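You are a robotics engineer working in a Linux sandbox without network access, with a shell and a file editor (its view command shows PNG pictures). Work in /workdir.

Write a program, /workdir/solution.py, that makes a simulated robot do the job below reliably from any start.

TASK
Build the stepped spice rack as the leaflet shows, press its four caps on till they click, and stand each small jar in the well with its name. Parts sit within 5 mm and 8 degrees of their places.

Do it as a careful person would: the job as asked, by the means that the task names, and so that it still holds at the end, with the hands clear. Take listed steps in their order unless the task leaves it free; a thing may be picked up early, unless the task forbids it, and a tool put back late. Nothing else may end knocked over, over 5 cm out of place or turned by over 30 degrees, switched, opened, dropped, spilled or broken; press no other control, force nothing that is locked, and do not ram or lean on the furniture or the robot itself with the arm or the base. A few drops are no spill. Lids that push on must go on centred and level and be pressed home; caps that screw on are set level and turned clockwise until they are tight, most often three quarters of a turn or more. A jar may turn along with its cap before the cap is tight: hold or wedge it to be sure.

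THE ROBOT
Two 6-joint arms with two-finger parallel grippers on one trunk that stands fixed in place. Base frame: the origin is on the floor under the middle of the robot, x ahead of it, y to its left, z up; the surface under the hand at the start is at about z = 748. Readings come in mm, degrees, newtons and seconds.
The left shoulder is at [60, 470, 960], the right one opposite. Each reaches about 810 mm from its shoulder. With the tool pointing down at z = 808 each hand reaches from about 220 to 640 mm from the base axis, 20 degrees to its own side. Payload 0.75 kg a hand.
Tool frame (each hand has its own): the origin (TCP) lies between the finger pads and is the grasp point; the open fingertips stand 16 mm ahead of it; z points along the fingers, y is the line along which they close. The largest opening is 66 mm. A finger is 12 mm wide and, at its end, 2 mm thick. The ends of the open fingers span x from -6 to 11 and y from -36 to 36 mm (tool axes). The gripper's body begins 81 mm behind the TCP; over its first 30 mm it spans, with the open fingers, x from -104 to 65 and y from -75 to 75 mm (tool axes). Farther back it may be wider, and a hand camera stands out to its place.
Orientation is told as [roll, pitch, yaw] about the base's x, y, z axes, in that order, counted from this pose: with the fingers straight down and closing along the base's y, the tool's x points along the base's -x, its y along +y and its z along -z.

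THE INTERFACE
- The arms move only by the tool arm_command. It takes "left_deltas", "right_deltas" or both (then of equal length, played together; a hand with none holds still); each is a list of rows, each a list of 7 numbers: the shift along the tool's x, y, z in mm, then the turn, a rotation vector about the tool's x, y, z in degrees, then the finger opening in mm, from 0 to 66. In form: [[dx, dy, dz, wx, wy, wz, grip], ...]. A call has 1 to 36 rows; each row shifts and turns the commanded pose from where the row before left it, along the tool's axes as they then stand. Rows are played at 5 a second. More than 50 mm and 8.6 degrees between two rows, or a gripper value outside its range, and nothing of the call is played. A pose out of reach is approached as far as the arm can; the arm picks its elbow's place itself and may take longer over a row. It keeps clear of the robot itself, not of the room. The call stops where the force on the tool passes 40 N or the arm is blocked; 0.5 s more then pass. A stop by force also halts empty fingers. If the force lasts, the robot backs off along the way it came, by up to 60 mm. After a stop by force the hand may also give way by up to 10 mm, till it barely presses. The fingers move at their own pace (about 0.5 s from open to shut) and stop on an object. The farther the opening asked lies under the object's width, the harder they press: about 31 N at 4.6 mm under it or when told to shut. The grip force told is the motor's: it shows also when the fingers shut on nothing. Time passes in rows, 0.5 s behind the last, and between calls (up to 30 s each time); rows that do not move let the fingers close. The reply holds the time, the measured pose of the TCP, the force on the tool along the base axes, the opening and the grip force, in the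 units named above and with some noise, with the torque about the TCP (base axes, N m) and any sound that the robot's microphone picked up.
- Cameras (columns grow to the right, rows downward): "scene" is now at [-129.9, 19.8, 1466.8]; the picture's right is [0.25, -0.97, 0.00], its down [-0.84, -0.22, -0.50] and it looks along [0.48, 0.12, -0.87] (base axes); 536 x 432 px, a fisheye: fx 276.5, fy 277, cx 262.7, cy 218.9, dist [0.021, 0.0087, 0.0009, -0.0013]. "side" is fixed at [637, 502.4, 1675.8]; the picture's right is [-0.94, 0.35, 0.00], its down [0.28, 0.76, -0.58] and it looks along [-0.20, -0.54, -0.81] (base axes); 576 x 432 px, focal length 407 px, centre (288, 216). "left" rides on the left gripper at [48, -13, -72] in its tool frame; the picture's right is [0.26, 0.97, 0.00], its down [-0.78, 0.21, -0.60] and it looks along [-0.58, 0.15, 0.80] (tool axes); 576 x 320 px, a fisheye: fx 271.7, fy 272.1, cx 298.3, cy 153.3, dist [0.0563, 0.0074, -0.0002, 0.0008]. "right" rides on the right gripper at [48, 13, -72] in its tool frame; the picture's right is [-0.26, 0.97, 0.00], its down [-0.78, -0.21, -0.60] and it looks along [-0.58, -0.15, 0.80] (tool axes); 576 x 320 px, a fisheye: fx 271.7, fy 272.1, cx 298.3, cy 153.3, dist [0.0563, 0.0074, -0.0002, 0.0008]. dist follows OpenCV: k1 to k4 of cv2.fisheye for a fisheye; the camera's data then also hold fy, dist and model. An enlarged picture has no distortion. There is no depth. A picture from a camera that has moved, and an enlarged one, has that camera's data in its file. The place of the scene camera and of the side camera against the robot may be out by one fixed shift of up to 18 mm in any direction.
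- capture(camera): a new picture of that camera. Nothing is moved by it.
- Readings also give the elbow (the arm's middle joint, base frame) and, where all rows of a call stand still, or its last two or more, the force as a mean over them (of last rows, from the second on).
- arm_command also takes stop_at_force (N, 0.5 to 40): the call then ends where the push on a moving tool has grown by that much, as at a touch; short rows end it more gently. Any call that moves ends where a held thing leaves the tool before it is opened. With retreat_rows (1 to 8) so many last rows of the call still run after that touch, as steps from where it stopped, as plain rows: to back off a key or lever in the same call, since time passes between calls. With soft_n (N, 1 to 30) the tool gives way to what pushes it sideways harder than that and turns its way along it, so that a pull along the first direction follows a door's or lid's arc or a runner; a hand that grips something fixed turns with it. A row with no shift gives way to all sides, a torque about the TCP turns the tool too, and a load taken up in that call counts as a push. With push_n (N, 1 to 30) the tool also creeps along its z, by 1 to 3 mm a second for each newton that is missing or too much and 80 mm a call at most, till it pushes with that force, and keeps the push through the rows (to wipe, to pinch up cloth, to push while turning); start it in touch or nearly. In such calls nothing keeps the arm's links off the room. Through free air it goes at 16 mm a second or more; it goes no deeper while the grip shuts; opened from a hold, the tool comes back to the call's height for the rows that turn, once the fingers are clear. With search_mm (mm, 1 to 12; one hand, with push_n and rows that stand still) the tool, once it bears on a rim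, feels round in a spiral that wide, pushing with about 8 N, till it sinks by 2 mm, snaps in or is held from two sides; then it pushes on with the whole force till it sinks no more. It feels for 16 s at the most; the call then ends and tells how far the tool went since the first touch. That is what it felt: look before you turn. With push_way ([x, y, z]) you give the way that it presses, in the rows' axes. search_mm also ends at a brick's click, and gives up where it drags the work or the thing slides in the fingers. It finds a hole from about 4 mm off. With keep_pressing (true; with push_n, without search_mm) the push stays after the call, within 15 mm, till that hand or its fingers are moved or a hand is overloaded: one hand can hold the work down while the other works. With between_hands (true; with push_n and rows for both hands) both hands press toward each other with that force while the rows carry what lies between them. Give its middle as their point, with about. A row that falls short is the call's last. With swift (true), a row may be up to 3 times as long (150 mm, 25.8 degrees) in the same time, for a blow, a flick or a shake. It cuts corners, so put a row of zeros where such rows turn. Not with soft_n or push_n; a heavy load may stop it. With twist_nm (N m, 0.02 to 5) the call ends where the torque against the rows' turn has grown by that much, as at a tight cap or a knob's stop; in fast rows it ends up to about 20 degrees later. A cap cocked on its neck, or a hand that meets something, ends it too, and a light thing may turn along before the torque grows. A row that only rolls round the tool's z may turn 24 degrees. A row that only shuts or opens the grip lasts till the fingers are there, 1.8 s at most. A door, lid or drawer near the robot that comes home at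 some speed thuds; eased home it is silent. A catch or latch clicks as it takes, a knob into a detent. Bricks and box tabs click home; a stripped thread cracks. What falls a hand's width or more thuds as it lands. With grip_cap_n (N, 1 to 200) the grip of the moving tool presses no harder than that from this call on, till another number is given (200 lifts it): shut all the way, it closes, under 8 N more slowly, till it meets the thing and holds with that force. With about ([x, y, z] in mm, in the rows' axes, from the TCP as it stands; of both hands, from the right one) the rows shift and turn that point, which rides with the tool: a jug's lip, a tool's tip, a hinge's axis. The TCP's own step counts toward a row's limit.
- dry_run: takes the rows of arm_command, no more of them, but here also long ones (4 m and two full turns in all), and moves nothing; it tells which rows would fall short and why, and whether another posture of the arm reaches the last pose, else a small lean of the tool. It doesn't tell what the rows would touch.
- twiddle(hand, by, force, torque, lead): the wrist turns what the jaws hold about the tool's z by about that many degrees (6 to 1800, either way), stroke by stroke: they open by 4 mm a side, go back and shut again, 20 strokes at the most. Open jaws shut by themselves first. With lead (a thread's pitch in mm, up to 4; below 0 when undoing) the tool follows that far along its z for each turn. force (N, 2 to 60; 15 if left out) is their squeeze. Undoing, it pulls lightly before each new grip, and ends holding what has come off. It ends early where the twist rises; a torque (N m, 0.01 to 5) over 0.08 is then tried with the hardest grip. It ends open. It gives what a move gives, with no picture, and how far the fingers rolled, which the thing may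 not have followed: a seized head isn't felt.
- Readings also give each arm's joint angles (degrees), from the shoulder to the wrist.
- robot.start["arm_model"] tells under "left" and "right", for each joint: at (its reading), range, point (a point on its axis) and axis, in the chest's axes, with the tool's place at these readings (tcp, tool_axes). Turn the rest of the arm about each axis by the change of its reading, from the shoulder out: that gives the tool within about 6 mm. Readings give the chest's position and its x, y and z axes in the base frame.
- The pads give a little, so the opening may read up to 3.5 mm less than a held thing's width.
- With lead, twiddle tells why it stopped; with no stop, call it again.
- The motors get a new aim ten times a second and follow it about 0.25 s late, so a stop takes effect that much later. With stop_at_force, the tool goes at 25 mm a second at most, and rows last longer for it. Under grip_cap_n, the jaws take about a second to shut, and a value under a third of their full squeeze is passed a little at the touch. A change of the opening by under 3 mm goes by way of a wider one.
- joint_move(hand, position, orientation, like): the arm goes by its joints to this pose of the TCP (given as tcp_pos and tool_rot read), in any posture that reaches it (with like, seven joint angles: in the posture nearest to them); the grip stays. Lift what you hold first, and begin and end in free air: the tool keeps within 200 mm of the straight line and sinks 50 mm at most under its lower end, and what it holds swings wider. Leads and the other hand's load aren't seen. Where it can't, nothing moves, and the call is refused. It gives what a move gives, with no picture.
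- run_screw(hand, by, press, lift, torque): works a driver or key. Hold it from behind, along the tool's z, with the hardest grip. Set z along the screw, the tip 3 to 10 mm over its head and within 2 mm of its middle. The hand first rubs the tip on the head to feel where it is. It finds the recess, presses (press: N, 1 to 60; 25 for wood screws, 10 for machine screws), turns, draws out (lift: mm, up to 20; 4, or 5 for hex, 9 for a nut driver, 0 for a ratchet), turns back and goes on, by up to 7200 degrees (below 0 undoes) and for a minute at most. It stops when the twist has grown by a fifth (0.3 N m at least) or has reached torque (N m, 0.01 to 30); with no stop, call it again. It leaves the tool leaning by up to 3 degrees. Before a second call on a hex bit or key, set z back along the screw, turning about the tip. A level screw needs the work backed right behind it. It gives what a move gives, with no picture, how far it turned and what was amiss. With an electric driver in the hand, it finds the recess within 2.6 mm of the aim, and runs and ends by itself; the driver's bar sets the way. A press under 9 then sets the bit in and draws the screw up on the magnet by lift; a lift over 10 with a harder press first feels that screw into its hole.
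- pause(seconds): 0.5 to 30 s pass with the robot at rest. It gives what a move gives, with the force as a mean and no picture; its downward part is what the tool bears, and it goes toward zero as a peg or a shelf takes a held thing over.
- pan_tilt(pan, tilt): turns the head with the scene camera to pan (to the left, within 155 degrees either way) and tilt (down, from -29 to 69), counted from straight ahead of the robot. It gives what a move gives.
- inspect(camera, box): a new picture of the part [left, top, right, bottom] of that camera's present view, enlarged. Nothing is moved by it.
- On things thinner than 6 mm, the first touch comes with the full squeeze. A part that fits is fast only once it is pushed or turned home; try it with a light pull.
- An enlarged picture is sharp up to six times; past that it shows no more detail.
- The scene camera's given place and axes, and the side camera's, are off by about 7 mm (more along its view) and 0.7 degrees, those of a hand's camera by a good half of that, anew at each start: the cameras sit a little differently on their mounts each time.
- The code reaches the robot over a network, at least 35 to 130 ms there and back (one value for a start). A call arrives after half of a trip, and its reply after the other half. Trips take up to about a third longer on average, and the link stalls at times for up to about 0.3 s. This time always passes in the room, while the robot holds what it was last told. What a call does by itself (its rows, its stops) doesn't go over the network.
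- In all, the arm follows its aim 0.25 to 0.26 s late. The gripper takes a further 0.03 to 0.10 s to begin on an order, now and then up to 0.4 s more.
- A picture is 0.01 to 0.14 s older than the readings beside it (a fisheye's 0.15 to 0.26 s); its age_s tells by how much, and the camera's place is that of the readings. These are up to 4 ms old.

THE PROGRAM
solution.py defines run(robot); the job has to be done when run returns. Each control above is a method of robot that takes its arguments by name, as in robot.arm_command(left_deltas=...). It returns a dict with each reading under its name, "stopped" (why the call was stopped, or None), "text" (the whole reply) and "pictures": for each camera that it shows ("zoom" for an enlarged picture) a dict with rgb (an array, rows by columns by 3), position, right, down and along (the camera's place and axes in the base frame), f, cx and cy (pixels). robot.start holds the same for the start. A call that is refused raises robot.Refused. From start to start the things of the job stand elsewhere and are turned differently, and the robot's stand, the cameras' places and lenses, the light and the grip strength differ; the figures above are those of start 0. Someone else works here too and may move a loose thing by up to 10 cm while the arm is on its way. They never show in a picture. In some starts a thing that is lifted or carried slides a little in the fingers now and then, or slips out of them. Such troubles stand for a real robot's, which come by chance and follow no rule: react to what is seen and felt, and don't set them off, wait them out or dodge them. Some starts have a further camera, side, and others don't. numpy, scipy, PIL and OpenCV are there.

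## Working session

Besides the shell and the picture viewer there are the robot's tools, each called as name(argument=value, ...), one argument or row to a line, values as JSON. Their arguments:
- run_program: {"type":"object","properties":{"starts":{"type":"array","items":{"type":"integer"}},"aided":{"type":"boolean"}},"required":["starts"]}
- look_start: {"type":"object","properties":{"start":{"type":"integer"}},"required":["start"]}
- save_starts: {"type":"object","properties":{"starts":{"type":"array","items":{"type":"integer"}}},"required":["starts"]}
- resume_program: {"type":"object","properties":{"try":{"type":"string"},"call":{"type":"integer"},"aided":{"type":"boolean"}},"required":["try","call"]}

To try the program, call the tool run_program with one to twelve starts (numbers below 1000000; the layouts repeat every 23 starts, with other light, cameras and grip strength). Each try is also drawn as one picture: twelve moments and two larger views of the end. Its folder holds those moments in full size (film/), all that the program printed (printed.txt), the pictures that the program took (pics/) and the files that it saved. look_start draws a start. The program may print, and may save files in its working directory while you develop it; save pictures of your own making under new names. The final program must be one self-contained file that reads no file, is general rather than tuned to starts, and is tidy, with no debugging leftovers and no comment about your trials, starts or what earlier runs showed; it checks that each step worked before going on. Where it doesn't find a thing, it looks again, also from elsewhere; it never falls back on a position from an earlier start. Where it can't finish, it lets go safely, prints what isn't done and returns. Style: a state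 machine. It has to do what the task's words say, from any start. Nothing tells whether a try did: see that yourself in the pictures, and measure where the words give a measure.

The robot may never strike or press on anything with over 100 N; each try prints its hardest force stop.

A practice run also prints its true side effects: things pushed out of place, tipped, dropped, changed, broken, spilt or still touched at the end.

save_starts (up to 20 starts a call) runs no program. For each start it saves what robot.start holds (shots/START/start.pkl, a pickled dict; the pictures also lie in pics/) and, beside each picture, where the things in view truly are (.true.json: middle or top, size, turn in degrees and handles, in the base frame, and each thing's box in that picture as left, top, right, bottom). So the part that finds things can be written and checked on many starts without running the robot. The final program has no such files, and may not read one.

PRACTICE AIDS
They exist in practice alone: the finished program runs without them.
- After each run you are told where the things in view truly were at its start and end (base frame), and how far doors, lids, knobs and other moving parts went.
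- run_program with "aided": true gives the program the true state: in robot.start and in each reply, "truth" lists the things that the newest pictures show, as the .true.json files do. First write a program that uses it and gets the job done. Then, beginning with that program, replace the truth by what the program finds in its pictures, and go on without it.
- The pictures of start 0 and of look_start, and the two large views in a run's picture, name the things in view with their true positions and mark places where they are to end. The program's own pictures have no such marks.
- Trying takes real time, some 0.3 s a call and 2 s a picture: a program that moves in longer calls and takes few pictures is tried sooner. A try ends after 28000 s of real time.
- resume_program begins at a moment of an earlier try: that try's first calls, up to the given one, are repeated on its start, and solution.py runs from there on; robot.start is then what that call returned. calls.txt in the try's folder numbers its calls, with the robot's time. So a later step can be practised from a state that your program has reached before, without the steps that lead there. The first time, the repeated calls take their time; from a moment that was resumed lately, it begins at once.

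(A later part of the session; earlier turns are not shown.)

```bash
cd /workdir; cat dev/parts/p57_finder.py dev/parts/p35_kit.py
```

```text
# ----------------------------------------------------------------------------------------------
# Finding and naming the parts
# ----------------------------------------------------------------------------------------------

BENCH_LOW, BENCH_HIGH = np.array([200.0, -680.0]), np.array([850.0, 680.0])
TABLE_LOW, TABLE_HIGH = np.array([-200.0, -610.0]), np.array([380.0, 610.0])
PALETTE = {"salt": (203, 199, 209), "paprika": (134, 37, 31), "dill": (80, 113, 53),
           "turmeric": (196, 160, 31), "pepper": (39, 36, 36), "cinnamon": (91, 54, 35),
           "poppy": (65, 91, 129), "curry": (183, 100, 29), "sumac": (85, 42, 75),
           "rose": (205, 133, 152)}
WELLS = {"light shelf": ("salt", "paprika", "dill", "turmeric", "pepper"),
         "dark shelf": ("cinnamon", "poppy", "curry", "sumac", "rose")}
STOCK = {"plinth": ["plinth"], "leaflet": ["leaflet"], "shelf": list(WELLS), "rail": ["rail"],
         "side": ["side"] * 2, "jar": list(PALETTE), "cap": ["cap"] * 4}


def disc(radius, count=40):
    """Points spread evenly over a disc in the x-y plane."""
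    number = np.arange(count) + 0.5
    return radius * np.sqrt(number / count)[:, None] * np.c_[np.cos(2.4 * number),
                                                             np.sin(2.4 * number), 0.0 * number]


def colour_at(views, points, bodies):
    """The median colour of the points in the view that sees most of them, or None."""
    seen, view = max(((v.sees(points, bodies, -1.0), v) for v in views), key=lambda s: s[0].sum())
    if seen.sum() < 4:
        return None
    return np.median(view.sample(view.rgb, view.project(points[seen])), axis=0)


def colour_gap(colour, expected):
    """Squared difference of hue and, more leniently, of brightness; about 1 for a fair match."""
    gap = np.log((np.asarray(colour) + 12.0) / (np.asarray(expected) + 12.0))
    return ((gap - gap.mean()) ** 2).sum() / 0.15**2 + gap.mean() ** 2 / 0.45**2


def resting_poses(kind):
    """The ways in which a part may rest at x = y = 0 on the board."""
    def turned(rest, first, last, step):
        return [flat_pose(0, 0, BOARD_TOP, yaw) @ rest for yaw in np.arange(first, last, step)]

    def on_side(radius, height):
        return pose((-height / 2, 0, radius), rotation((0, 90, 0)))

    upright = np.eye(4)
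    if kind == "shelf":
        return [rest for roll in (-9, 0, 9)
                for rest in turned(pose((0, 0, -abs(roll) / 3), rotation((0, roll, 0))), 0, 180, 3)]
    if kind == "rail":
        return turned(upright, 0, 180, 2)
    if kind == "jar":
        return turned(upright, 0, 1, 1) + turned(on_side(JAR_RADIUS, JAR_HEIGHT), 0, 360, 7.5)
    if kind == "cap":
        return turned(upright, 0, 1, 1) + turned(on_side(CAP_RADIUS, CAP_HEIGHT), 0, 360, 30)
    if kind == "side":
        return turned(upright, 0, 360, 4)
    return turned(upright, -30, 30, 1.5)


def other_rests(part, upended=False):
    """The poses in which a cap would rest at the same spot; all of them look much alike."""
    if part.kind != "cap":
        return []
    rests = resting_poses("cap")
    rests += [rests[0] @ pose(CAP_HEIGHT * UP, FINGERS_DOWN)] * upended
    return [shifted(rest, (*part.middle[:2], part.lowest - BOARD_TOP)) for rest in rests]


def level_under(board, point):
    """Height of the board or the table at a point."""
    inside = (np.abs(place(inverse(board.frame), point)[..., :2]) < BOARD_HALF).all(axis=-1)
    return np.where(inside, BOARD_TOP, TABLE_TOP)


def find_board(views):
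    """Finds the board and the plinth, and sets the views' camera right by their known sizes."""
    plan, found = Plan(views, BENCH_LOW, BENCH_HIGH), []
    for kind, yaws in (("plinth", np.arange(-15, 16, 1.5)), ("board", np.arange(-8, 8.1, 0.5))):
        rises = [found[0].position[2]] if found else BOARD_TOP + np.arange(-18.0, 31.0, 6.0)
        rests = [flat_pose(0, 0, z, yaw) for z in rises for yaw in yaws]
        found.append(Part(kind, plan.search(SHAPES[kind], rests, (330, -220), (720, 220), 1,
                                            pieces=80)[0]))
    for thing in found + views:
        thing.frame = shifted(thing.frame, (0, 0, BOARD_TOP - rises[0]))
    unknowns = [Unknown(views, spread(6.0, 0.6))]
    unknowns += [Unknown(part, spread((5, 5, 0), (0, 0, 0.7))) for part in found]
    fit = Fit(views, found, unknowns).run(4000)
    return found[1] if min(fit.support(part)[0] for part in found) > 0.4 else None


def label_vote(view, frame, others):
    """How surely a view shows the light label on the plinth's face toward -x, or else its lack."""
    middle, ends = (place(frame, [(-88.5, way * y, z) for y in ys for way in (1, -1)
                                  for z in (4, 7, 10, 13, 16)])
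                    for ys in (range(2, 46, 4), range(60, 150, 10)))
    seen = [points[view.sees(points, others, 4.0)] for points in (middle, ends)]
    bottom, top = view.project(place(frame, [(-88, 0, 0), (-88, 0, PLINTH_HEIGHT)]))
    facing = place(inverse(frame), view.position)[0] < -150.0
    if not facing or min(map(len, seen)) < 15 or length(top - bottom) < 10.0:
        return 0.0
    label, plain = (view.sample(view.rgb, view.project(points))[:, 1] + 2.0 for points in seen)
    contrast = math.log(np.percentile(label, 70) / np.median(plain))
    return (contrast - 0.42) * len(label) / len(middle)


class Finder:
    """Looks for parts that are not yet known, in pictures taken from one place."""

    ENOUGH = {"plinth": 0.65, "leaflet": 0.45, "side": 0.62, "shelf": 0.7, "rail": 0.65,
              "jar": 0.55, "cap": 0.5}

    def __init__(self, views, known, witnesses=(), low=BENCH_LOW, high=BENCH_HIGH):
        self.views = list(views) + [view for view in witnesses if view not in views]
        self.known = list(known)
        self.board = next(part for part in known if part.kind == "board")
        self.low = np.maximum(low, self.board.position[:2] + TABLE_LOW)
        self.high = np.minimum(high, self.board.position[:2] + TABLE_HIGH)
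        self.plan = Plan(views, self.low - 160.0, self.high + 160.0)
        for part in known:
            if part is not self.board:
                self.cover(part)

    def cover(self, part):
        """Small and printed parts are blanked out, lest their edges be taken for another part."""
        self.plan.cover(part, wholly=part.kind in ("leaflet", "shelf", "jar", "cap"))

    def seeing(self, part):
        corners = place(part.frame, np.vstack(part.shape.corners()))
        return [view for view in self.views if view.inside(view.project(corners), -20.0).any()
                and length(part.middle - view.position) < 2.0 * view.focal[0]]

    def settle(self, part):
        """Fits a part's pose to the pictures; tells how well its outline is borne out."""
        views = self.seeing(part)
        if not views:
            return 0.0
        if part.kind == "shelf":
            along_ray = np.r_[10.0 * unit(part.middle - self.plan.eye), 0.0, 0.0, 0.0]
            scatter = np.c_[own_spread(part.frame, 3.0, (1.5, 5.0, 1.0)), along_ray]
        elif part.kind == "rail":
            scatter = own_spread(part.frame, (2.5, 10.0, 0.5), (0.0, 0.0, 1.2))
        elif part.kind == "side":
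            scatter = own_spread(part.frame, (2.5, 3.5, 0.5), (2.0, 0.0, 1.2))
        else:
            scatter = part.doubt((2.5, 2.5, 0.5), (0.0, 0.0, 6.0 if part.round else 1.2))[1]
        fit = Fit(views, [part], [Unknown(part, scatter, part.middle)], self.known)
        share, count = fit.run(0 if part.round else 300).support()
        if part.kind == "shelf" and share > 0.5:
            self.bring_to_rest(part)
            fit = Fit(views, [part], [Unknown(part, scatter[:, :6] / 2, part.middle)], self.known)
            share, count = fit.run(0).support()
        return share * count / (count + 3.0)

    def bring_to_rest(self, part):
        """Slides a part along the line of sight until it touches the board or the table."""
        ray = (part.middle - self.plan.eye) / (self.plan.eye[2] - part.middle[2])
        for _ in range(3):
            points = place(part.frame, box_points(*part.shape.bounds(), 7.0))
            gap = np.percentile(points[:, 2] - level_under(self.board, points), 1.0)
            part.frame = shifted(part.frame, 0.8 * gap * ray)

    def colour(self, part, points, hidden_by_itself=True):
        bodies = self.known + [part] * hidden_by_itself
        return colour_at(self.views, place(part.frame, points), bodies)

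    def facing(self, part, radius, heights):
        """Points on the wall of a round part that face the camera."""
        eye = place(inverse(part.frame), self.plan.eye)
        angles = math.atan2(eye[1], eye[0]) + np.linspace(-0.6, 0.6, 5)
        return np.array([(radius * math.cos(a), radius * math.sin(a), z)
                         for a in angles for z in heights])

    def misfits(self, part):
        """For each name that the part might have, how badly its colours fit; 1 is fair."""
        if part.kind == "cap":
            colour = self.colour(part, self.facing(part, CAP_RADIUS, (4, 7, 10, 13)))
            return {} if colour is None else {"cap": colour_gap(np.maximum(colour, 28), (28,) * 3)}
        if part.kind == "jar":
            gain, glare = (0.36, 6.0) if part.upright else (0.45, 20.0)
            seen = [(self.colour(part, self.facing(part, 19.0, range(8, 45, 8))), gain, glare)]
            if part.upright:
                seen.append((self.colour(part, disc(15.0) + (0, 0, JAR_HEIGHT)), 1.0, 0.0))
            seen = [entry for entry in seen if entry[0] is not None]
            return {name: np.mean([colour_gap(colour, gain * np.array(tint) + glare)
                                   for colour, gain, glare in seen])
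                    for name, tint in PALETTE.items() if seen}
        if part.kind == "shelf":
            return self.read_wells(part)
        return {part.kind: 0.0}

    def read_wells(self, shelf):
        """Tells the shelves apart by their labels, and turns the first name to the left."""
        colours = [self.colour(shelf, disc(12.0) + (0, well * WELL_PITCH, SHELF_THICKNESS))
                   for well in range(2, -3, -1)]
        seen = [well for well, colour in enumerate(colours) if colour is not None]
        if len(seen) < 3:
            return {}
        found = np.array([colours[well] for well in seen])
        found = (found - found.mean(axis=1, keepdims=True) * 0.6)
        options = []
        for (name, wells), way in itertools.product(WELLS.items(), (1, -1)):
            printed = np.array([PALETTE[spice] for spice in wells[::way]], float)[seen]
            printed = (printed - printed.mean(axis=1, keepdims=True) * 0.6)
            likeness = unit((found - found.mean(axis=0)).ravel()) @ unit(
                (printed - printed.mean(axis=0)).ravel())
            options.append((likeness, name, way))
        likeness, name, way = max(options)
        if way < 0:
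            shelf.frame = shelf.frame @ flat_pose(0, 0, 0, 180)
        return {name: (1.0 - likeness) / 0.15}

    def candidates(self, kind, count):
        """Parts of a kind wherever the edges suggest one, on the board or on the table."""
        low = self.low + (kind == "leaflet") * np.array([2 * BOARD_HALF[0], 0.0])
        pitch, pieces = (3.0, 24) if kind in ("jar", "cap") else (4.0, 50)
        frames = self.plan.search(SHAPES[kind], resting_poses(kind), low, self.high, count, pitch,
                                  pieces)
        return [part for frame in frames for part in self.levels(kind, frame)]

    def levels(self, kind, frame):
        """The parts, on the board or on the table, that look like one at this pose."""
        found = Part(kind, frame)
        if kind == "cap" and not found.upright:
            yield from self.levels(kind, other_rests(found)[0])
        ray = (frame[:3, 3] - self.plan.eye) / (self.plan.eye[2] - frame[2, 3])
        for level in (BOARD_TOP, TABLE_TOP):
            rise = level - (found.lowest if kind != "shelf" else frame[2, 3])
            part = Part(kind, shifted(frame, -rise * ray))
            ground = level_under(self.board, part.middle + disc(5.0 if part.round else 8.0, 8))
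            if level == ground.max() or (level in ground and not part.round):
                yield part

    def merit(self, part, names):
        share = self.settle(part) - 0.6 * max(0.7 - self.plan.open_share(part), 0.0)
        if share < 0.35 or any(part.overlaps(other) for other in self.known):
            return 0.0
        part.misfits = self.misfits(part)
        misfit = min([value for name, value in part.misfits.items() if name in names], default=50)
        part.why = share, misfit  # DEV
        unlikely = part.kind == "cap" and not part.upright
        return share - 0.05 * max(misfit - 1.5, 0.0) - 0.1 * unlikely

    def choose(self, candidates, names, stricter=0.0):
        """Takes the best candidates that agree with each other, up to one for each name."""
        found, rated = [], [(self.merit(part, names), part) for part in candidates]
        while rated and len(found) < len(names):
            merit, part = max(rated, key=lambda entry: entry[0])
            part.merit = merit  # DEV
            if merit < self.ENOUGH[part.kind] + stricter:
                break
            found.append(part)
            self.known.append(part)
            self.cover(part)
            rated = [(self.merit(other, names) if length(other.middle - part.middle) < 130.0
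                      else merit, other) for merit, other in rated
                     if merit > 0.0 and other is not part]
        self.rest = sorted(rated, key=lambda e: -e[0])[:2]  # DEV
        if found:
            costs = [[part.misfits.get(name, 50.0) for name in names] for part in found]
            for row, column in zip(*linear_sum_assignment(np.sqrt(costs))):
                found[row].name = names[column]
        return found

    def find(self, kind, names):
        """The parts of a kind; if caps are lacking, likely spots are tried in every rest."""
        candidates = self.candidates(kind, 12 + 5 * len(names))
        found = self.choose(candidates, names)
        if kind == "cap" and len(found) < len(names):
            likely = sorted((part for part in candidates if part not in found),
                            key=lambda part: -self.merit(part, names))[:4]
            twins = [Part(kind, frame) for part in likely for frame in other_rests(part)]
            found += self.choose(twins, names[len(found):], 0.1)
        return found
# ----------------------------------------------------------------------------------------------
# The kit. Each part's origin is the middle of its underside. In the finished rack x runs from
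# the front to the back and y to the left.
# ----------------------------------------------------------------------------------------------

TABLE_TOP, BOARD_TOP = 748.0, 760.0
BOARD_HALF = np.array([169.7, 429.5])
HOLDERS = ((-105.0, 90.0), (-105.0, -90.0))
PLINTH_HEIGHT, GROOVE_DEPTH = 20.0, 12.0
SIDE_Y = 145.0
LOW_PEG, HIGH_PEG = (-42.4, 30.0), (21.0, 78.0)
PEG_HEIGHT = 24.0
SHELF_THICKNESS, WELL_DEPTH, WELL_PITCH = 14.0, 7.0, 51.0
RAIL_SEAT = (63.5, 105.0)
JAR_RADIUS, JAR_HEIGHT = 20.0, 70.0
CAP_RADIUS, CAP_HEIGHT = 9.0, 17.0
WEIGHTS = {"side": 0.7, "shelf": 1.3, "rail": 0.3, "jar": 0.7, "cap": 0.0}


def plinth_shape():
    shape = Shape().box((-88, -162, 0), (88, 162, PLINTH_HEIGHT))
    for y in (SIDE_Y, -SIDE_Y):
        shape.loop([(x, y + across, PLINTH_HEIGHT) for x, across in
                    ((-75.6, -5.5), (75.6, -5.5), (75.6, 5.5), (-75.6, 5.5))])
    return shape


def side_shape():
    low, high = LOW_PEG[1], HIGH_PEG[1]
    shape = Shape().prism([(-75, 0), (75, 0), (75, 125), (69, 125), (69, 115), (58, 115), (58, 125),
                           (52, 125), (52, high), (-10, high), (-10, low), (-75, low)], -5, 5)
    for front, back, top in ((-75, 75, low), (-10, 75, high), (52, 75, 115), (52, 58, 125),
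                             (69, 75, 125)):
        shape.box((front, -5, 0), (back, 5, top), outlined=False)
    for x, z in (LOW_PEG, HIGH_PEG):
        shape.drum(x, 0, 4.0, z, z + PEG_HEIGHT - 0.5).ring(x, 0, z + PEG_HEIGHT - 0.2, 3.5)
        shape.lathe(x, 0, [(4.0, z), (4.0, z + PEG_HEIGHT - 1.0)])
    return shape


def shelf_shape():
    shape = Shape().box((-28, -156, 0), (28, 156, SHELF_THICKNESS))
    for well in range(-2, 3):
        shape.ring(0, well * WELL_PITCH, SHELF_THICKNESS, 21.0)
    for y in (SIDE_Y, -SIDE_Y):
        shape.ring(0, y, SHELF_THICKNESS, 4.5)
    return shape


def rail_shape():
    inner, outer = SIDE_Y - 5.8, SIDE_Y + 5.8
    shape = Shape()
    for near, far, bottom in ((-158, 158, 10), (-inner, inner, 0), (outer, 158, 0),
                              (-158, -outer, 0)):
        shape.box((-5, near, bottom), (5, far, 20), outlined=False)
    half = [(inner, 0), (inner, 10), (outer, 10), (outer, 0), (158, 0), (158, 20)]
    profile = half + [(-y, z) for y, z in reversed(half)]
    for x in (-5, 5):
        shape.loop([(x, y, z) for y, z in profile])
    shape.lines += [(np.array([-5.0, y, z]), np.array([5.0, y, z])) for y, z in profile]
    return shape


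def jar_shape():
    spice, filling, lid, top = 18.3, 46.5, 56.2, 70.6
    shape = Shape().drum(0, 0, spice, 0, top).drum(0, 0, JAR_RADIUS, lid, top - 1.0)
    for z, radius in ((top, 19.0), (top, 17.5), (lid, JAR_RADIUS), (filling, spice), (3.0, spice)):
        shape.ring(0, 0, z, radius)
    shape.lathe(0, 0, [(spice, 3.0), (spice, filling)])
    return shape.lathe(0, 0, [(JAR_RADIUS, lid), (JAR_RADIUS, top - 1.0), (19.0, top)])


def cap_shape():
    shoulder, crown, foot = 12.3, 6.05, 8.8
    shape = Shape().drum(0, 0, CAP_RADIUS, 0, shoulder).drum(0, 0, crown, 0, CAP_HEIGHT)
    shape.ring(0, 0, CAP_HEIGHT, crown).ring(0, 0, 0, foot)
    return shape.lathe(0, 0, [(foot, 0), (CAP_RADIUS, shoulder), (crown, CAP_HEIGHT)])


def board_shape():
    """The work board, from the middle of its top, with the two holders for the sides."""
    shape = Shape().box((*-BOARD_HALF, TABLE_TOP - BOARD_TOP), (*BOARD_HALF, 0))
    for x, y in HOLDERS:
        for near in (-16.0, 5.6):
            shape.box((x + near, y - 30, 0), (x + near + 10.4, y + 30, 13))
    return shape


def leaflet_shape():
    """The leaflet on its easel, from the middle of its lower edge."""
    half, depth, height = 212.0, 140.0, 275.0
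    shape = Shape().line((0, -half, 3), (0, half, 3))
    for y in (half, -half):
        shape.line((0, y, 3), (depth / 3, y, height / 3 + 2))
    for step in np.arange(8) / 8:
        shape.box((depth * step + 2, -half, 0), (depth + 20, half, height * step + 3), False)
    return shape


SHAPES = {"plinth": plinth_shape(), "side": side_shape(), "shelf": shelf_shape(),
          "rail": rail_shape(), "jar": jar_shape(), "cap": cap_shape(), "board": board_shape(),
          "leaflet": leaflet_shape()}


class Part(Body):
    """A thing of the job. Once it is mounted, seated is its pose in the plinth's frame."""

    def __init__(self, kind, frame, name="", shape=None):
        super().__init__(shape or SHAPES[kind], frame, name or kind)
        self.kind = kind
        self.seated = None

    @property
    def mounted(self):
        return self.seated is not None

    @property
    def loose(self):
        return self.kind in WEIGHTS and not self.mounted

    @property
    def round(self):
        return self.kind in ("jar", "cap")

    @property
    def middle(self):
        return place(self.frame, self.shape.middle)

    @property
    def lowest(self):
        return place(self.frame, np.vstack(self.shape.corners()))[:, 2].min()

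    @property
    def upright(self):
        return lean_of(self.frame) < 30.0

    def overlaps(self, other):
        """Whether the two reach well into each other."""
        low, high = self.shape.bounds()
        points = np.vstack([box_points(low + 4.0, high - 4.0, 5.0), self.shape.middle])
        points = points[self.shape.distance(points) < -3.0]
        points = place(inverse(other.frame) @ self.frame, points)
        return other.kind != "board" and bool((other.shape.distance(points) < -1.0).any())

    def doubt(self, shift, turn, frame=None):
        """The spread of the pose, about a frame or else in world axes about the part's middle."""
        frame = pose(self.middle) if frame is None else frame
        scatter = own_spread(frame, shift, turn)
        if self.round:
            scatter[3:] -= np.outer(self.frame[:3, 2], self.frame[:3, 2]) @ scatter[3:]
        return [self], np.where(np.abs(scatter) > 1e-6, scatter, 0.0), frame[:3, 3]

    def lookalikes(self):
        """Poses that look much like the present one: those of a rail moved lengthwise."""
        return [self.frame @ pose((0, way, 0)) for way in (-8.0, -4.0, 4.0, 8.0)
                if self.kind == "rail"]

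    def resting_doubt(self):
        """The doubt about a loose part that has not been seen from nearby."""
        if self.round:
            return self.doubt((3.0, 3.0, 0.7), (0.0, 0.0, 5.0))
        shift = {"rail": (2.5, 6.0, 0.7), "shelf": (3.0, 3.0, 1.5), "side": (3.0, 3.0, 0.7)}
        turn = {"rail": (0.5, 0.0, 1.5), "shelf": (0.5, 3.0, 1.5), "side": (2.0, 0.5, 1.5)}
        return self.doubt(shift[self.kind], turn[self.kind], self.frame)
```

```bash
cd /workdir; cat dev/parts/p70_planning.py dev/parts/p80_seats.py
```

```text
# ----------------------------------------------------------------------------------------------
# Planning: where there is room, how a part can be held, and by which transfers it gets home
# ----------------------------------------------------------------------------------------------

JOINT_LOW = np.array([-120.0, -70.0, 15.0, -160.0, 8.0, -168.0])
JOINT_HIGH = np.array([150.0, 69.0, 160.0, 160.0, 120.0, 168.0])
HOVER = {"side": 35.0, "shelf": 35.0, "rail": 35.0, "jar": 35.0, "cap": 30.0}
BERTH = 5.0
HAND_POINTS = np.vstack([box_points(low, high, 22.0) for low, high in HAND_BOXES])


def strain(q):
    """How awkward a posture is: 0 is easy, 3 is barely usable, infinite is out of reach."""
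    spare = np.minimum(q - JOINT_LOW, JOINT_HIGH - q)
    cost = (np.maximum(1.0 - spare / (25.0, 20.0, 30.0, 30.0, 22.0, 20.0), 0.0) ** 2).sum(axis=-1)
    return np.where((spare > 0.0).all(axis=-1), 6.0 * cost, np.inf)


def body_points(shape, pitch=8.0):
    """Points on the solids of a shape."""
    points = [box_points(low, high, pitch) for low, high in shape.boxes]
    return np.vstack(points + shape.corners())


def surroundings(shape, frame, margin):
    """The room around a shape at a pose, as a thing to keep clear of."""
    low, high = shape.bounds()
    return Part("room", frame, shape=Shape().box(low - margin, high + margin))


class Terrain:
    """The height of whatever stands on the bench, for keeping the hand clear of it."""

    STEP, LOW, HIGH = 2.0, np.array([60.0, -800.0]), np.array([1100.0, 800.0])

    def __init__(self, parts, floor=TABLE_TOP, berth=0.0):
        """Loose parts count as wider by the berth."""
        self.height = np.full(self.cells(self.HIGH), floor, np.float32)
        around = berth * np.array([about_z(angle)[:, 0] for angle in range(0, 360, 45)])[:, None]
        solids = [np.vstack(place(part.frame, corners) + around * part.loose)
                  for part in parts for corners in part.shape.corners()]
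        for corners in sorted(solids, key=lambda points: points[:, 2].max()):
            outline = cv2.convexHull(self.cells(corners)[:, ::-1].astype(np.int32))
            cv2.fillConvexPoly(self.height, outline, max(float(corners[:, 2].max()), floor))
        self.widened = {}

    def cells(self, points):
        return np.rint((points[..., :2] - self.LOW) / self.STEP).astype(int)

    def level(self, points, margin):
        """The greatest height within a margin around each point."""
        if margin not in self.widened:
            size = 2 * round(margin / self.STEP) + 1
            brush = cv2.getStructuringElement(cv2.MORPH_ELLIPSE, (size, size))
            self.widened[margin] = cv2.dilate(self.height, brush)
        cells = np.clip(self.cells(points), 0, np.array(self.height.shape) - 1)
        return self.widened[margin][cells[..., 0], cells[..., 1]]

    def gap(self, frames, points, margin):
        """For each frame, the least height of its points over the things within a margin."""
        world = points @ frames[:, :3, :3].transpose(0, 2, 1) + frames[:, None, :3, 3]
        return (world[..., 2] - self.level(world, margin)).min(axis=1)

    def finger_gap(self, tools, opening, margin):
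        depths = (0, 5, 10, 16, 23, 31, 40, 50, 62, 76, 92)
        return self.gap(tools, finger_points(opening, depths, 4).reshape(-1, 3), margin)

    def opening(self, tool, width):
        """The widest of a few openings around a width at which the fingers touch nothing."""
        for spare, margin in ((16.0, 6.0), (12.0, 4.0), (9.0, 2.0), (7.0, 0.0)):
            if self.finger_gap(tool[None], min(width + spare, FULL_OPENING), margin)[0] > -0.5:
                return min(width + spare, FULL_OPENING)
        return width + 5.0

    def arm_gap(self, arm, q, tools, margin):
        """As gap, for the gripper's body and the forearm."""
        wrists = tools[:, :3, 3] - WRIST_TO_TCP * tools[:, :3, 2]
        forearm = np.linspace(wrists, arm.linkage.elbow(q), 7)
        below = forearm[..., 2] - LINK_RADIUS - self.level(forearm, LINK_RADIUS)
        return np.minimum(self.gap(tools, HAND_POINTS, margin), below.min(axis=0))


class Grasp:
    """The tool's pose in a part's frame, the width between the fingers, and how poor it is."""

    def __init__(self, tool, width, cost):
        self.tool, self.width, self.cost = tool, width, cost

    @classmethod
    def at(cls, point, axes, depth, width, cost):
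        """The grasp whose fingertips reach a depth beyond a point."""
        return cls(pose(point, axes) @ pose(depth * UP - FINGERTIP), width, cost)


def grasps_for(kind):
    """All ways to hold a part; the fingers always close across its own vertical."""
    found = []
    for tilt in [*range(-30, 61, 10)] + [64] * (kind == "jar"):
        lean, dip = (tilt / 45.0) ** 2 + (tilt < 0) * 0.8, 5.7 * abs(math.sin(math.radians(tilt)))
        if kind == "side":
            holds = ((15, 42, 0.0), (38, 50, 0.6), (-2, 56, 0.6), (63, 70, 2.0))
            found += [Grasp.at((x, 0, z), tool_axes(heading, tilt), 0.0, 10.0, lean + cost)
                      for heading in (0, 180) for x, z, cost in holds]
        elif kind == "shelf":
            found += [Grasp.at((0, y, 1.5 + dip), tool_axes(heading, tilt), 0.0, 56.0,
                               lean + (y / 75.0) ** 2 + (y / 62.0) ** 6)
                      for heading in (-90, 90) for y in range(-80, 81, 20)]
        elif kind == "rail":
            found += [Grasp.at((0, end * y, 4.0 + dip), tool_axes(heading, tilt), 0.0, 10.0,
                               lean + ((y - 70.0) / 20.0) ** 2)
                      for heading in (-90, 90) for end in (-1, 1) for y in (60, 75, 90, 100)]
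        elif kind == "jar":
            found.append(Grasp.at((0, 0, 62), tool_axes(0, tilt), 6.0, 2 * JAR_RADIUS, lean))
        else:
            found += [Grasp.at((x, 0, 10.5 + abs(x) / 2), tool_axes(0, tilt), 5.0, 2 * CAP_RADIUS,
                               lean + abs(x)) for x in (0, -3, 3)]
    for tilt in (*range(-150, -29, 15), *range(30, 151, 15)):
        if kind == "jar":
            found.append(Grasp.at((0, 0, 42), tool_axes(0, tilt), 8.0, 2 * JAR_RADIUS, 1.5))
        elif kind == "cap":
            found.append(Grasp.at((0, 0, 8.5), tool_axes(0, tilt), 3.0, 2 * CAP_RADIUS, 2.0))
    return [grasp for grasp in found
            if SHAPES[kind].distance(place(grasp.tool, HAND_POINTS)).min() > 9.0]


GRASPS = {kind: grasps_for(kind) for kind in HOVER}
TOUCHES = [Grasp.at(-np.clip(tilt / 3, -5, 5) * tool_axes(0, tilt)[:, 0], tool_axes(0, tilt), 0.0,
                    0.0, (tilt / 30.0) ** 2) for tilt in range(-30, 51, 10)]
SHOVES = [Grasp.at((0, 0, 0), tool_axes(0, tilt), 0.0, FULL_OPENING - 4.0, 0.0) for tilt in (45, 55)]
SYMMETRIES = {kind: np.array([flat_pose(0, 0, 0, turn) for turn in range(0, 360, step)])
              for kind, step in (("side", 360), ("shelf", 360), ("rail", 180), ("jar", 10),
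                                 ("cap", 15))}


class Transfer:
    """One arm takes a part at one pose and puts it down at another."""

    def __init__(self, arm, grasp, start, end, final, cost):
        self.arm, self.grasp, self.start, self.end = arm, grasp, start, end
        self.final, self.cost = final, cost


class Planner:
    """Finds the cheapest chain of transfers for one part, by way of free places on the bench."""

    TRANSFER, CARE, HOPE, LONGEST = 5.0, 2.0, 0.6, 4

    def __init__(self, arms, part, others, grasps=None, berth=0.0):
        self.arms, self.part, self.others = arms, part, others
        self.board = next(other for other in others if other.kind == "board")
        self.terrain = Terrain(others, berth=berth)
        self.grasps = grasps or GRASPS[part.kind]

    def rate(self, arm, frame):
        """The cost of holding the part at this pose: a row for each symmetry, a column a grasp."""
        kind = self.part.kind
        tools = (frame @ SYMMETRIES[kind])[:, None] @ np.array([g.tool for g in self.grasps])
        cost = np.full(tools.shape[:2], np.inf)
        usable = (tools[..., 2, 2] < -0.42) & (np.abs(tools[..., 2, 1]) < 0.3)
        tools = tools[usable]
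        q = arm.calibration.rough_joints(tools)
        raised = arm.calibration.rough_joints(pose(HOVER[kind] * UP) @ tools)
        costs = strain(q) + 0.25 * strain(raised) + 4.0 * tools[:, 2, 1] ** 2
        usable[usable] = reached = np.isfinite(costs)
        tools, q, costs = tools[reached], q[reached], costs[reached]
        if len(tools):
            opening, terrain = self.grasps[0].width + 4.0, self.terrain
            costs[terrain.finger_gap(tools, opening, 0.0) < -0.5] = np.inf
            costs[terrain.arm_gap(arm, q, tools, 8.0) < 4.0] = np.inf
            for margin in (2.0, 4.0, 8.0):
                costs += 3.0 / margin * (terrain.finger_gap(tools, opening, margin) < -0.5)
            sight = np.linspace(arm.calibration.mount[:3, 3], FINGERTIP, 13)[:-2]
            costs += 3.0 * (kind == "cap") * (terrain.gap(tools, sight, 2.0) < 0.0)
            cost[usable] = costs + 1.0 * (terrain.arm_gap(arm, q, tools, 18.0) < 10.0)
        return cost

    def easiest(self, frames):
        """The easiest way to have a hand on the part at one of these poses, or None."""
        best = None
        own = np.array([grasp.cost for grasp in self.grasps])
        for (rank, frame), arm in itertools.product(enumerate(frames), self.arms):
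            if best and best.cost < 0.02 * rank:
                break
            costs = self.rate(arm, frame) + own + 0.02 * rank
            spin, grasp = np.unravel_index(costs.argmin(), costs.shape)
            if costs.min() < (best.cost if best else np.inf):
                spun = frame @ SYMMETRIES[self.part.kind][spin]
                best = Transfer(arm, self.grasps[grasp], spun, spun, False, costs.min())
        return best

    def free_places(self, reserved=()):
        """Poses in which the part would rest on the board or the table with room around it."""
        kind = self.part.kind
        rests = [flat_pose(0, 0, 0, yaw) for yaw in ([0] if self.part.round else range(0, 360, 30))]
        pitch = 25.0 if self.part.round else 40.0
        if self.part.round and not self.part.upright:
            low, high = self.part.shape.bounds()
            lying = pose((-high[2] / 2, 0, high[0]), rotation((0, 90, 0)))
            rests += [flat_pose(0, 0, 0, yaw) @ lying for yaw in range(0, 360, 45)]
            pitch = 55.0
        ticks = [np.arange(*ends, pitch) for ends in zip(TABLE_LOW + 25.0, TABLE_HIGH - 25.0)]
        spots = place(self.board.frame, [(x, y, 0.0) for x, y in itertools.product(*ticks)])
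        spots[:, 2] = level_under(self.board, spots)
        frames = np.array([shifted(rest, spot) for spot in spots for rest in rests])
        points = body_points(self.part.shape, 12.0)
        world = points @ frames[:, :3, :3].transpose(0, 2, 1) + frames[:, None, :3, 3]
        floor = world[..., 2].min(axis=1, keepdims=True)
        local = place(inverse(self.board.frame), world)[..., :2]
        free = ((local > TABLE_LOW + 10.0) & (local < TABLE_HIGH - 10.0)).all(axis=(1, 2))
        free &= (Terrain([*self.others, *reserved]).level(world, 8.0) < floor + 2.5).all(axis=1)
        borne = level_under(self.board, world) > floor - 2.5
        free &= borne.mean(axis=1) > (0.99 if kind != "shelf" else 0.8)
        return list(frames[free])

    def put_down(self, known):
        """A transfer to a known or a near place, which ends before the fingers touch down."""
        grasp = self.grasps[0]
        tips = place(grasp.tool, finger_points(grasp.width, (0.0, 16.0), 4).reshape(-1, 3))
        places = known + sorted(self.free_places(),
                                key=lambda frame: length(frame[:3, 3] - self.part.position))
        lowest = [place(frame, tips)[:, 2].min() - level_under(self.board, frame[:3, 3])
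                  for frame in places]
        return self.easiest([shifted(frame, max(1.0 - height, 0.0) * UP)
                             for frame, height in zip(places, lowest)])

    def route(self, goal=None, reserved=()):
        """Transfers to the goal, or without one to any free place; None if there are none."""
        places = [self.part.frame] + ([goal] if goal is not None else [])
        rated = {}
        if goal is not None:
            direct = self.cheapest(places, rated, True)
            if direct and direct[0].cost < 2 * self.TRANSFER + 3.0:
                return direct
        places += self.free_places(reserved)
        return self.cheapest(places, rated, goal is not None) if len(places) > 1 else None

    def cheapest(self, places, rated, to_goal):
        """Shortest paths over hoped-for costs, which are worked out as paths come to use them."""
        own = np.array([grasp.cost for grasp in self.grasps])
        spots = np.array([place(frame, self.part.shape.middle) for frame in places])
        costs = np.empty((len(self.arms), len(places), len(own)))
        for hand, arm in enumerate(self.arms):
            away = np.linalg.norm(spots - arm.linkage.shoulder, axis=1)
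            hope = self.HOPE + np.maximum(away - 560.0, 0.0) / 60.0
            costs[hand] = np.where(away > 900.0, np.inf, hope)[:, None]
        ends = [1] if to_goal else range(1, len(places))
        detour = np.linalg.norm(spots[:, None] - spots[:1 + to_goal], axis=2).sum(axis=1) / 400.0
        detour[:1 + to_goal] = 0.0
        known, wanted = set(), set(itertools.product(range(len(self.arms)), (0, ends[0])))
        while True:
            for hand, spot in wanted:
                if (hand, spot) not in rated:
                    care = self.CARE if to_goal and spot == 1 else 1.0
                    rated[hand, spot] = care * self.rate(self.arms[hand], places[spot])
                costs[hand, spot] = rated[hand, spot].min(axis=0)
            best = np.r_[0.0, np.full(len(places) - 1, np.inf)]
            legs, finishes = [], []
            for _ in range(self.LONGEST):
                taken = best[:, None] + costs
                holding = taken.min(axis=1) + own + self.TRANSFER
                put = (holding[:, None] + costs).transpose(1, 0, 2).reshape(len(places), -1)
                legs.append((taken.argmin(axis=1), put.argmin(axis=1)))
                best = put.min(axis=1) + detour
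                finishes.append(best[ends])
            count, end = np.unravel_index(np.argmin(finishes), np.shape(finishes))
            total, spot, steps = finishes[count][end], ends[end], []
            if not np.isfinite(total):
                return None
            for sources, choices in legs[count::-1]:
                hand, grasp = divmod(choices[spot], len(own))
                steps.insert(0, (hand, grasp, sources[hand, grasp], spot))
                spot = sources[hand, grasp]
            known.update(wanted)
            wanted = {(hand, spot) for hand, _, *stops in steps for spot in stops} - known
            if not wanted:
                break
        symmetries = SYMMETRIES[self.part.kind]
        return [Transfer(self.arms[hand], self.grasps[grasp],
                         *(places[spot] @ symmetries[rated[hand, spot][:, grasp].argmin()]
                           for spot in (start, end)), to_goal and end == 1, total)
                for hand, grasp, start, end in steps]
# ----------------------------------------------------------------------------------------------
# The leaflet's steps, and the motions by which a part is worked into its place
# ----------------------------------------------------------------------------------------------

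# How a kind of part is mounted: the points at which it goes in, the kind that carries it, and the
# heights over its seat at which it first touches, at which it sticks if it is not lined up, down to
# which it is tried, and under which it counts as home.
Joint = collections.namedtuple("Joint", "feet carrier entry stuck tried home")
BACK, LEFT = np.eye(3)[:2]
EAR = 3.5
ENDS = ((0, SIDE_Y, 0), (0, -SIDE_Y, 0))
JOINTS = {"side": Joint(((75, 0, 0), (-75, 0, 0)), "plinth", GROOVE_DEPTH, GROOVE_DEPTH, 5.5, 4.5),
          "shelf": Joint(ENDS, "side", PEG_HEIGHT, PEG_HEIGHT, 16.0, 6.0),
          "rail": Joint(ENDS, "side", 20.0, 10.0, 3.0, 4.5),
          "jar": Joint(((0, 0, 0),), "shelf", WELL_DEPTH, WELL_DEPTH, 0.0, 4.0),
          "cap": Joint(((0, 0, 0),), "side", PEG_HEIGHT - SHELF_THICKNESS, 7.0, 0.0, 5.0)}


class Seat:
    """A part's place in the plinth's frame, and the part once it is there."""

    def __init__(self, kind, name, position, words):
        self.kind, self.name, self.words = kind, name, words
        self.frame = pose(position)
        self.feet = place(self.frame, JOINTS[kind].feet)
        self.part = None


def leaflet_seats():
    """All places, in the order in which the leaflet has them filled."""
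    floor = PLINTH_HEIGHT - GROOVE_DEPTH
    ends = {"left": SIDE_Y, "right": -SIDE_Y}
    tiers = {"light shelf": LOW_PEG, "dark shelf": HIGH_PEG}
    seats = [Seat("side", "side", (0, y, floor), f"{end} side") for end, y in ends.items()]
    seats += [Seat("shelf", name, (x, 0, floor + z), name) for name, (x, z) in tiers.items()]
    seats += [Seat("cap", "cap", (x, y, floor + z + SHELF_THICKNESS), f"{end} cap of the {name}")
              for name, (x, z) in tiers.items() for end, y in ends.items()]
    seats.append(Seat("rail", "rail", (RAIL_SEAT[0], 0, floor + RAIL_SEAT[1]), "rail"))
    for name, (x, z) in reversed(tiers.items()):
        height = floor + z + SHELF_THICKNESS - WELL_DEPTH
        seats += [Seat("jar", spice, (x, (well - 2) * WELL_PITCH, height), f"{spice} jar")
                  for well, spice in enumerate(reversed(WELLS[name]))]
    return seats


def rack_doubt(rack):
    """How the plinth, with all that is on it, may have slid."""
    return rack, own_spread(rack[0].frame, (1.5, 1.5, 0.0), (0.0, 0.0, 0.4)), rack[0].position


class Path:
    """The offsets of a part's feet from their places, row by row."""

    def __init__(self, offsets):
        self.offsets = [offsets]

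    def move(self, change, steps):
        start = self.offsets[-1]
        self.offsets += [start + change * (step + 1) / steps for step in range(steps)]
        return self

    def sweep(self, way):
        """Once to and fro."""
        steps = 4 * round(0.6 + np.abs(way).max() / 1.8)
        self.move(0.0, steps)
        for step in range(1, steps):
            self.offsets[-1 - step] -= way * math.sin(2 * math.pi * step / steps)
        return self


class Socket:
    """A seat as it stands now: it follows the measured poses of the parts that carry it.

    Offsets are in the rack's axes, a row for each foot; spin is the part's turn in its seat.
    """

    def __init__(self, seat, rack, spin):
        self.seat, self.rack, self.spin = seat, rack, spin
        self.plinth, self.joint, self.count = rack[0], JOINTS[seat.kind], len(seat.feet)
        bearers = [part for part in rack if part.kind == self.joint.carrier]
        self.carriers = [min(bearers, key=lambda part: part.shape.distance(
            place(inverse(part.seated), [foot]))[0]) for foot in seat.feet]

    @property
    def broadside(self):
        """The direction from which the heights of both feet show best; zero for a single foot."""
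        span = self.seat.feet[0] - self.seat.feet[-1]
        return self.plinth.frame[:3, :3] @ unit(np.cross(UP, span))

    def anchors(self):
        """How far each opening is from where the plinth alone would have it."""
        into, mouths = inverse(self.plinth.frame), self.seat.feet + self.joint.entry * UP
        return np.array([place(into @ part.frame @ inverse(part.seated), mouth) - mouth
                         for part, mouth in zip(self.carriers, mouths)])

    def frame(self, offsets):
        """The part's pose with its feet at these offsets."""
        offsets = self.anchors() + offsets
        span = self.seat.feet[0] - self.seat.feet[-1]
        turn = np.degrees(np.cross(span, offsets[0] - offsets[-1]) / max(span @ span, 1.0))
        moved = nudged(self.seat.frame, np.r_[offsets.mean(axis=0), turn])
        return self.plinth.frame @ moved @ self.spin

    def over(self, heights):
        return self.frame(np.multiply.outer(heights, UP))

    def miss(self, frame):
        """The offsets of a part at this pose."""
        feet = place(inverse(self.plinth.frame) @ frame @ inverse(self.spin), self.joint.feet)
        return feet - self.seat.feet - self.anchors()

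    def holds(self, frame, height):
        """Whether a part at this pose is in line with the openings and under a height."""
        miss = self.miss(frame)
        return np.abs(miss[:, :2]).max() < 3.8 and miss[:, 2].max() < height

    def doubts(self):
        """Sets the mounted parts back to their seats, and tells how they may have shifted."""
        for part in self.rack:
            part.frame = self.plinth.frame @ part.seated
        return [rack_doubt(self.rack)] + [
            part.doubt((0.5, 0.4, 0.0), (0.6 * (part.kind == "side"), 0.0, 0.15), part.frame)
            for part in dict.fromkeys(self.carriers) if part is not self.plinth]

    def rivals(self, lowest):
        """The poses in which each foot has either sunk to a height or stayed on top."""
        levels = sorted({lowest, self.joint.stuck, self.joint.entry})
        return [self.over(heights) for heights in itertools.product(levels, repeat=self.count)]

    def approach(self, rise):
        """A pose over the openings; a shelf keeps to the front, clear of the step behind it."""
        return self.frame((self.joint.entry + rise) * UP
                          - 7.0 * (self.seat.kind == "shelf") * BACK)

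    def way_in(self, first, attempt):
        """Poses from just over the openings down; later attempts aim a little to one side."""
        kind, entry = self.seat.kind, self.joint.entry
        leading = (np.arange(self.count) == first)[:, None]
        if kind == "side":
            path = self.side_path(leading)
        else:
            path = Path((entry + 2.5 + 4.0 * ~leading) * UP).move(-4.5 * UP, 3)
        if kind == "shelf":
            path.sweep(1.8 * BACK * leading).move(-(3.0 + ~leading) * UP, 3)
            path.sweep(2.5 * BACK * ~leading)
        elif kind == "jar":
            path.sweep(1.8 * BACK).sweep(2.0 * LEFT)
        path.move(self.joint.tried * UP - path.offsets[-1], 4)
        aside = 1.3 * (attempt > 2) * rotation((0, 0, 150.0 * attempt))[:, 0]
        return [self.frame(offsets + aside) for offsets in path.offsets]

    def side_path(self, leading):
        """One corner dips into the groove and is drawn to its end; then the other follows."""
        ahead = BACK if leading[0, 0] else -BACK
        path = Path((self.joint.entry + 2.5 + 7.0 * ~leading) * UP - 3.5 * ahead)
        path.move(-5.0 * UP, 3).sweep(2.2 * LEFT).move(-2.5 * UP * leading, 1).move(6.5 * ahead, 4)
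        return path.move(-7.0 * UP * ~leading - ahead, 3).sweep(2.2 * LEFT * ~leading)

    def way_out(self, frame):
        """Poses that lift a part straight off the openings and level it."""
        miss = self.miss(frame)
        clear = miss * (1, 1, 0) + (self.joint.entry + 7.0) * UP
        return [self.frame(offsets) for offsets in np.linspace(miss, clear, 7)[1:]]
```

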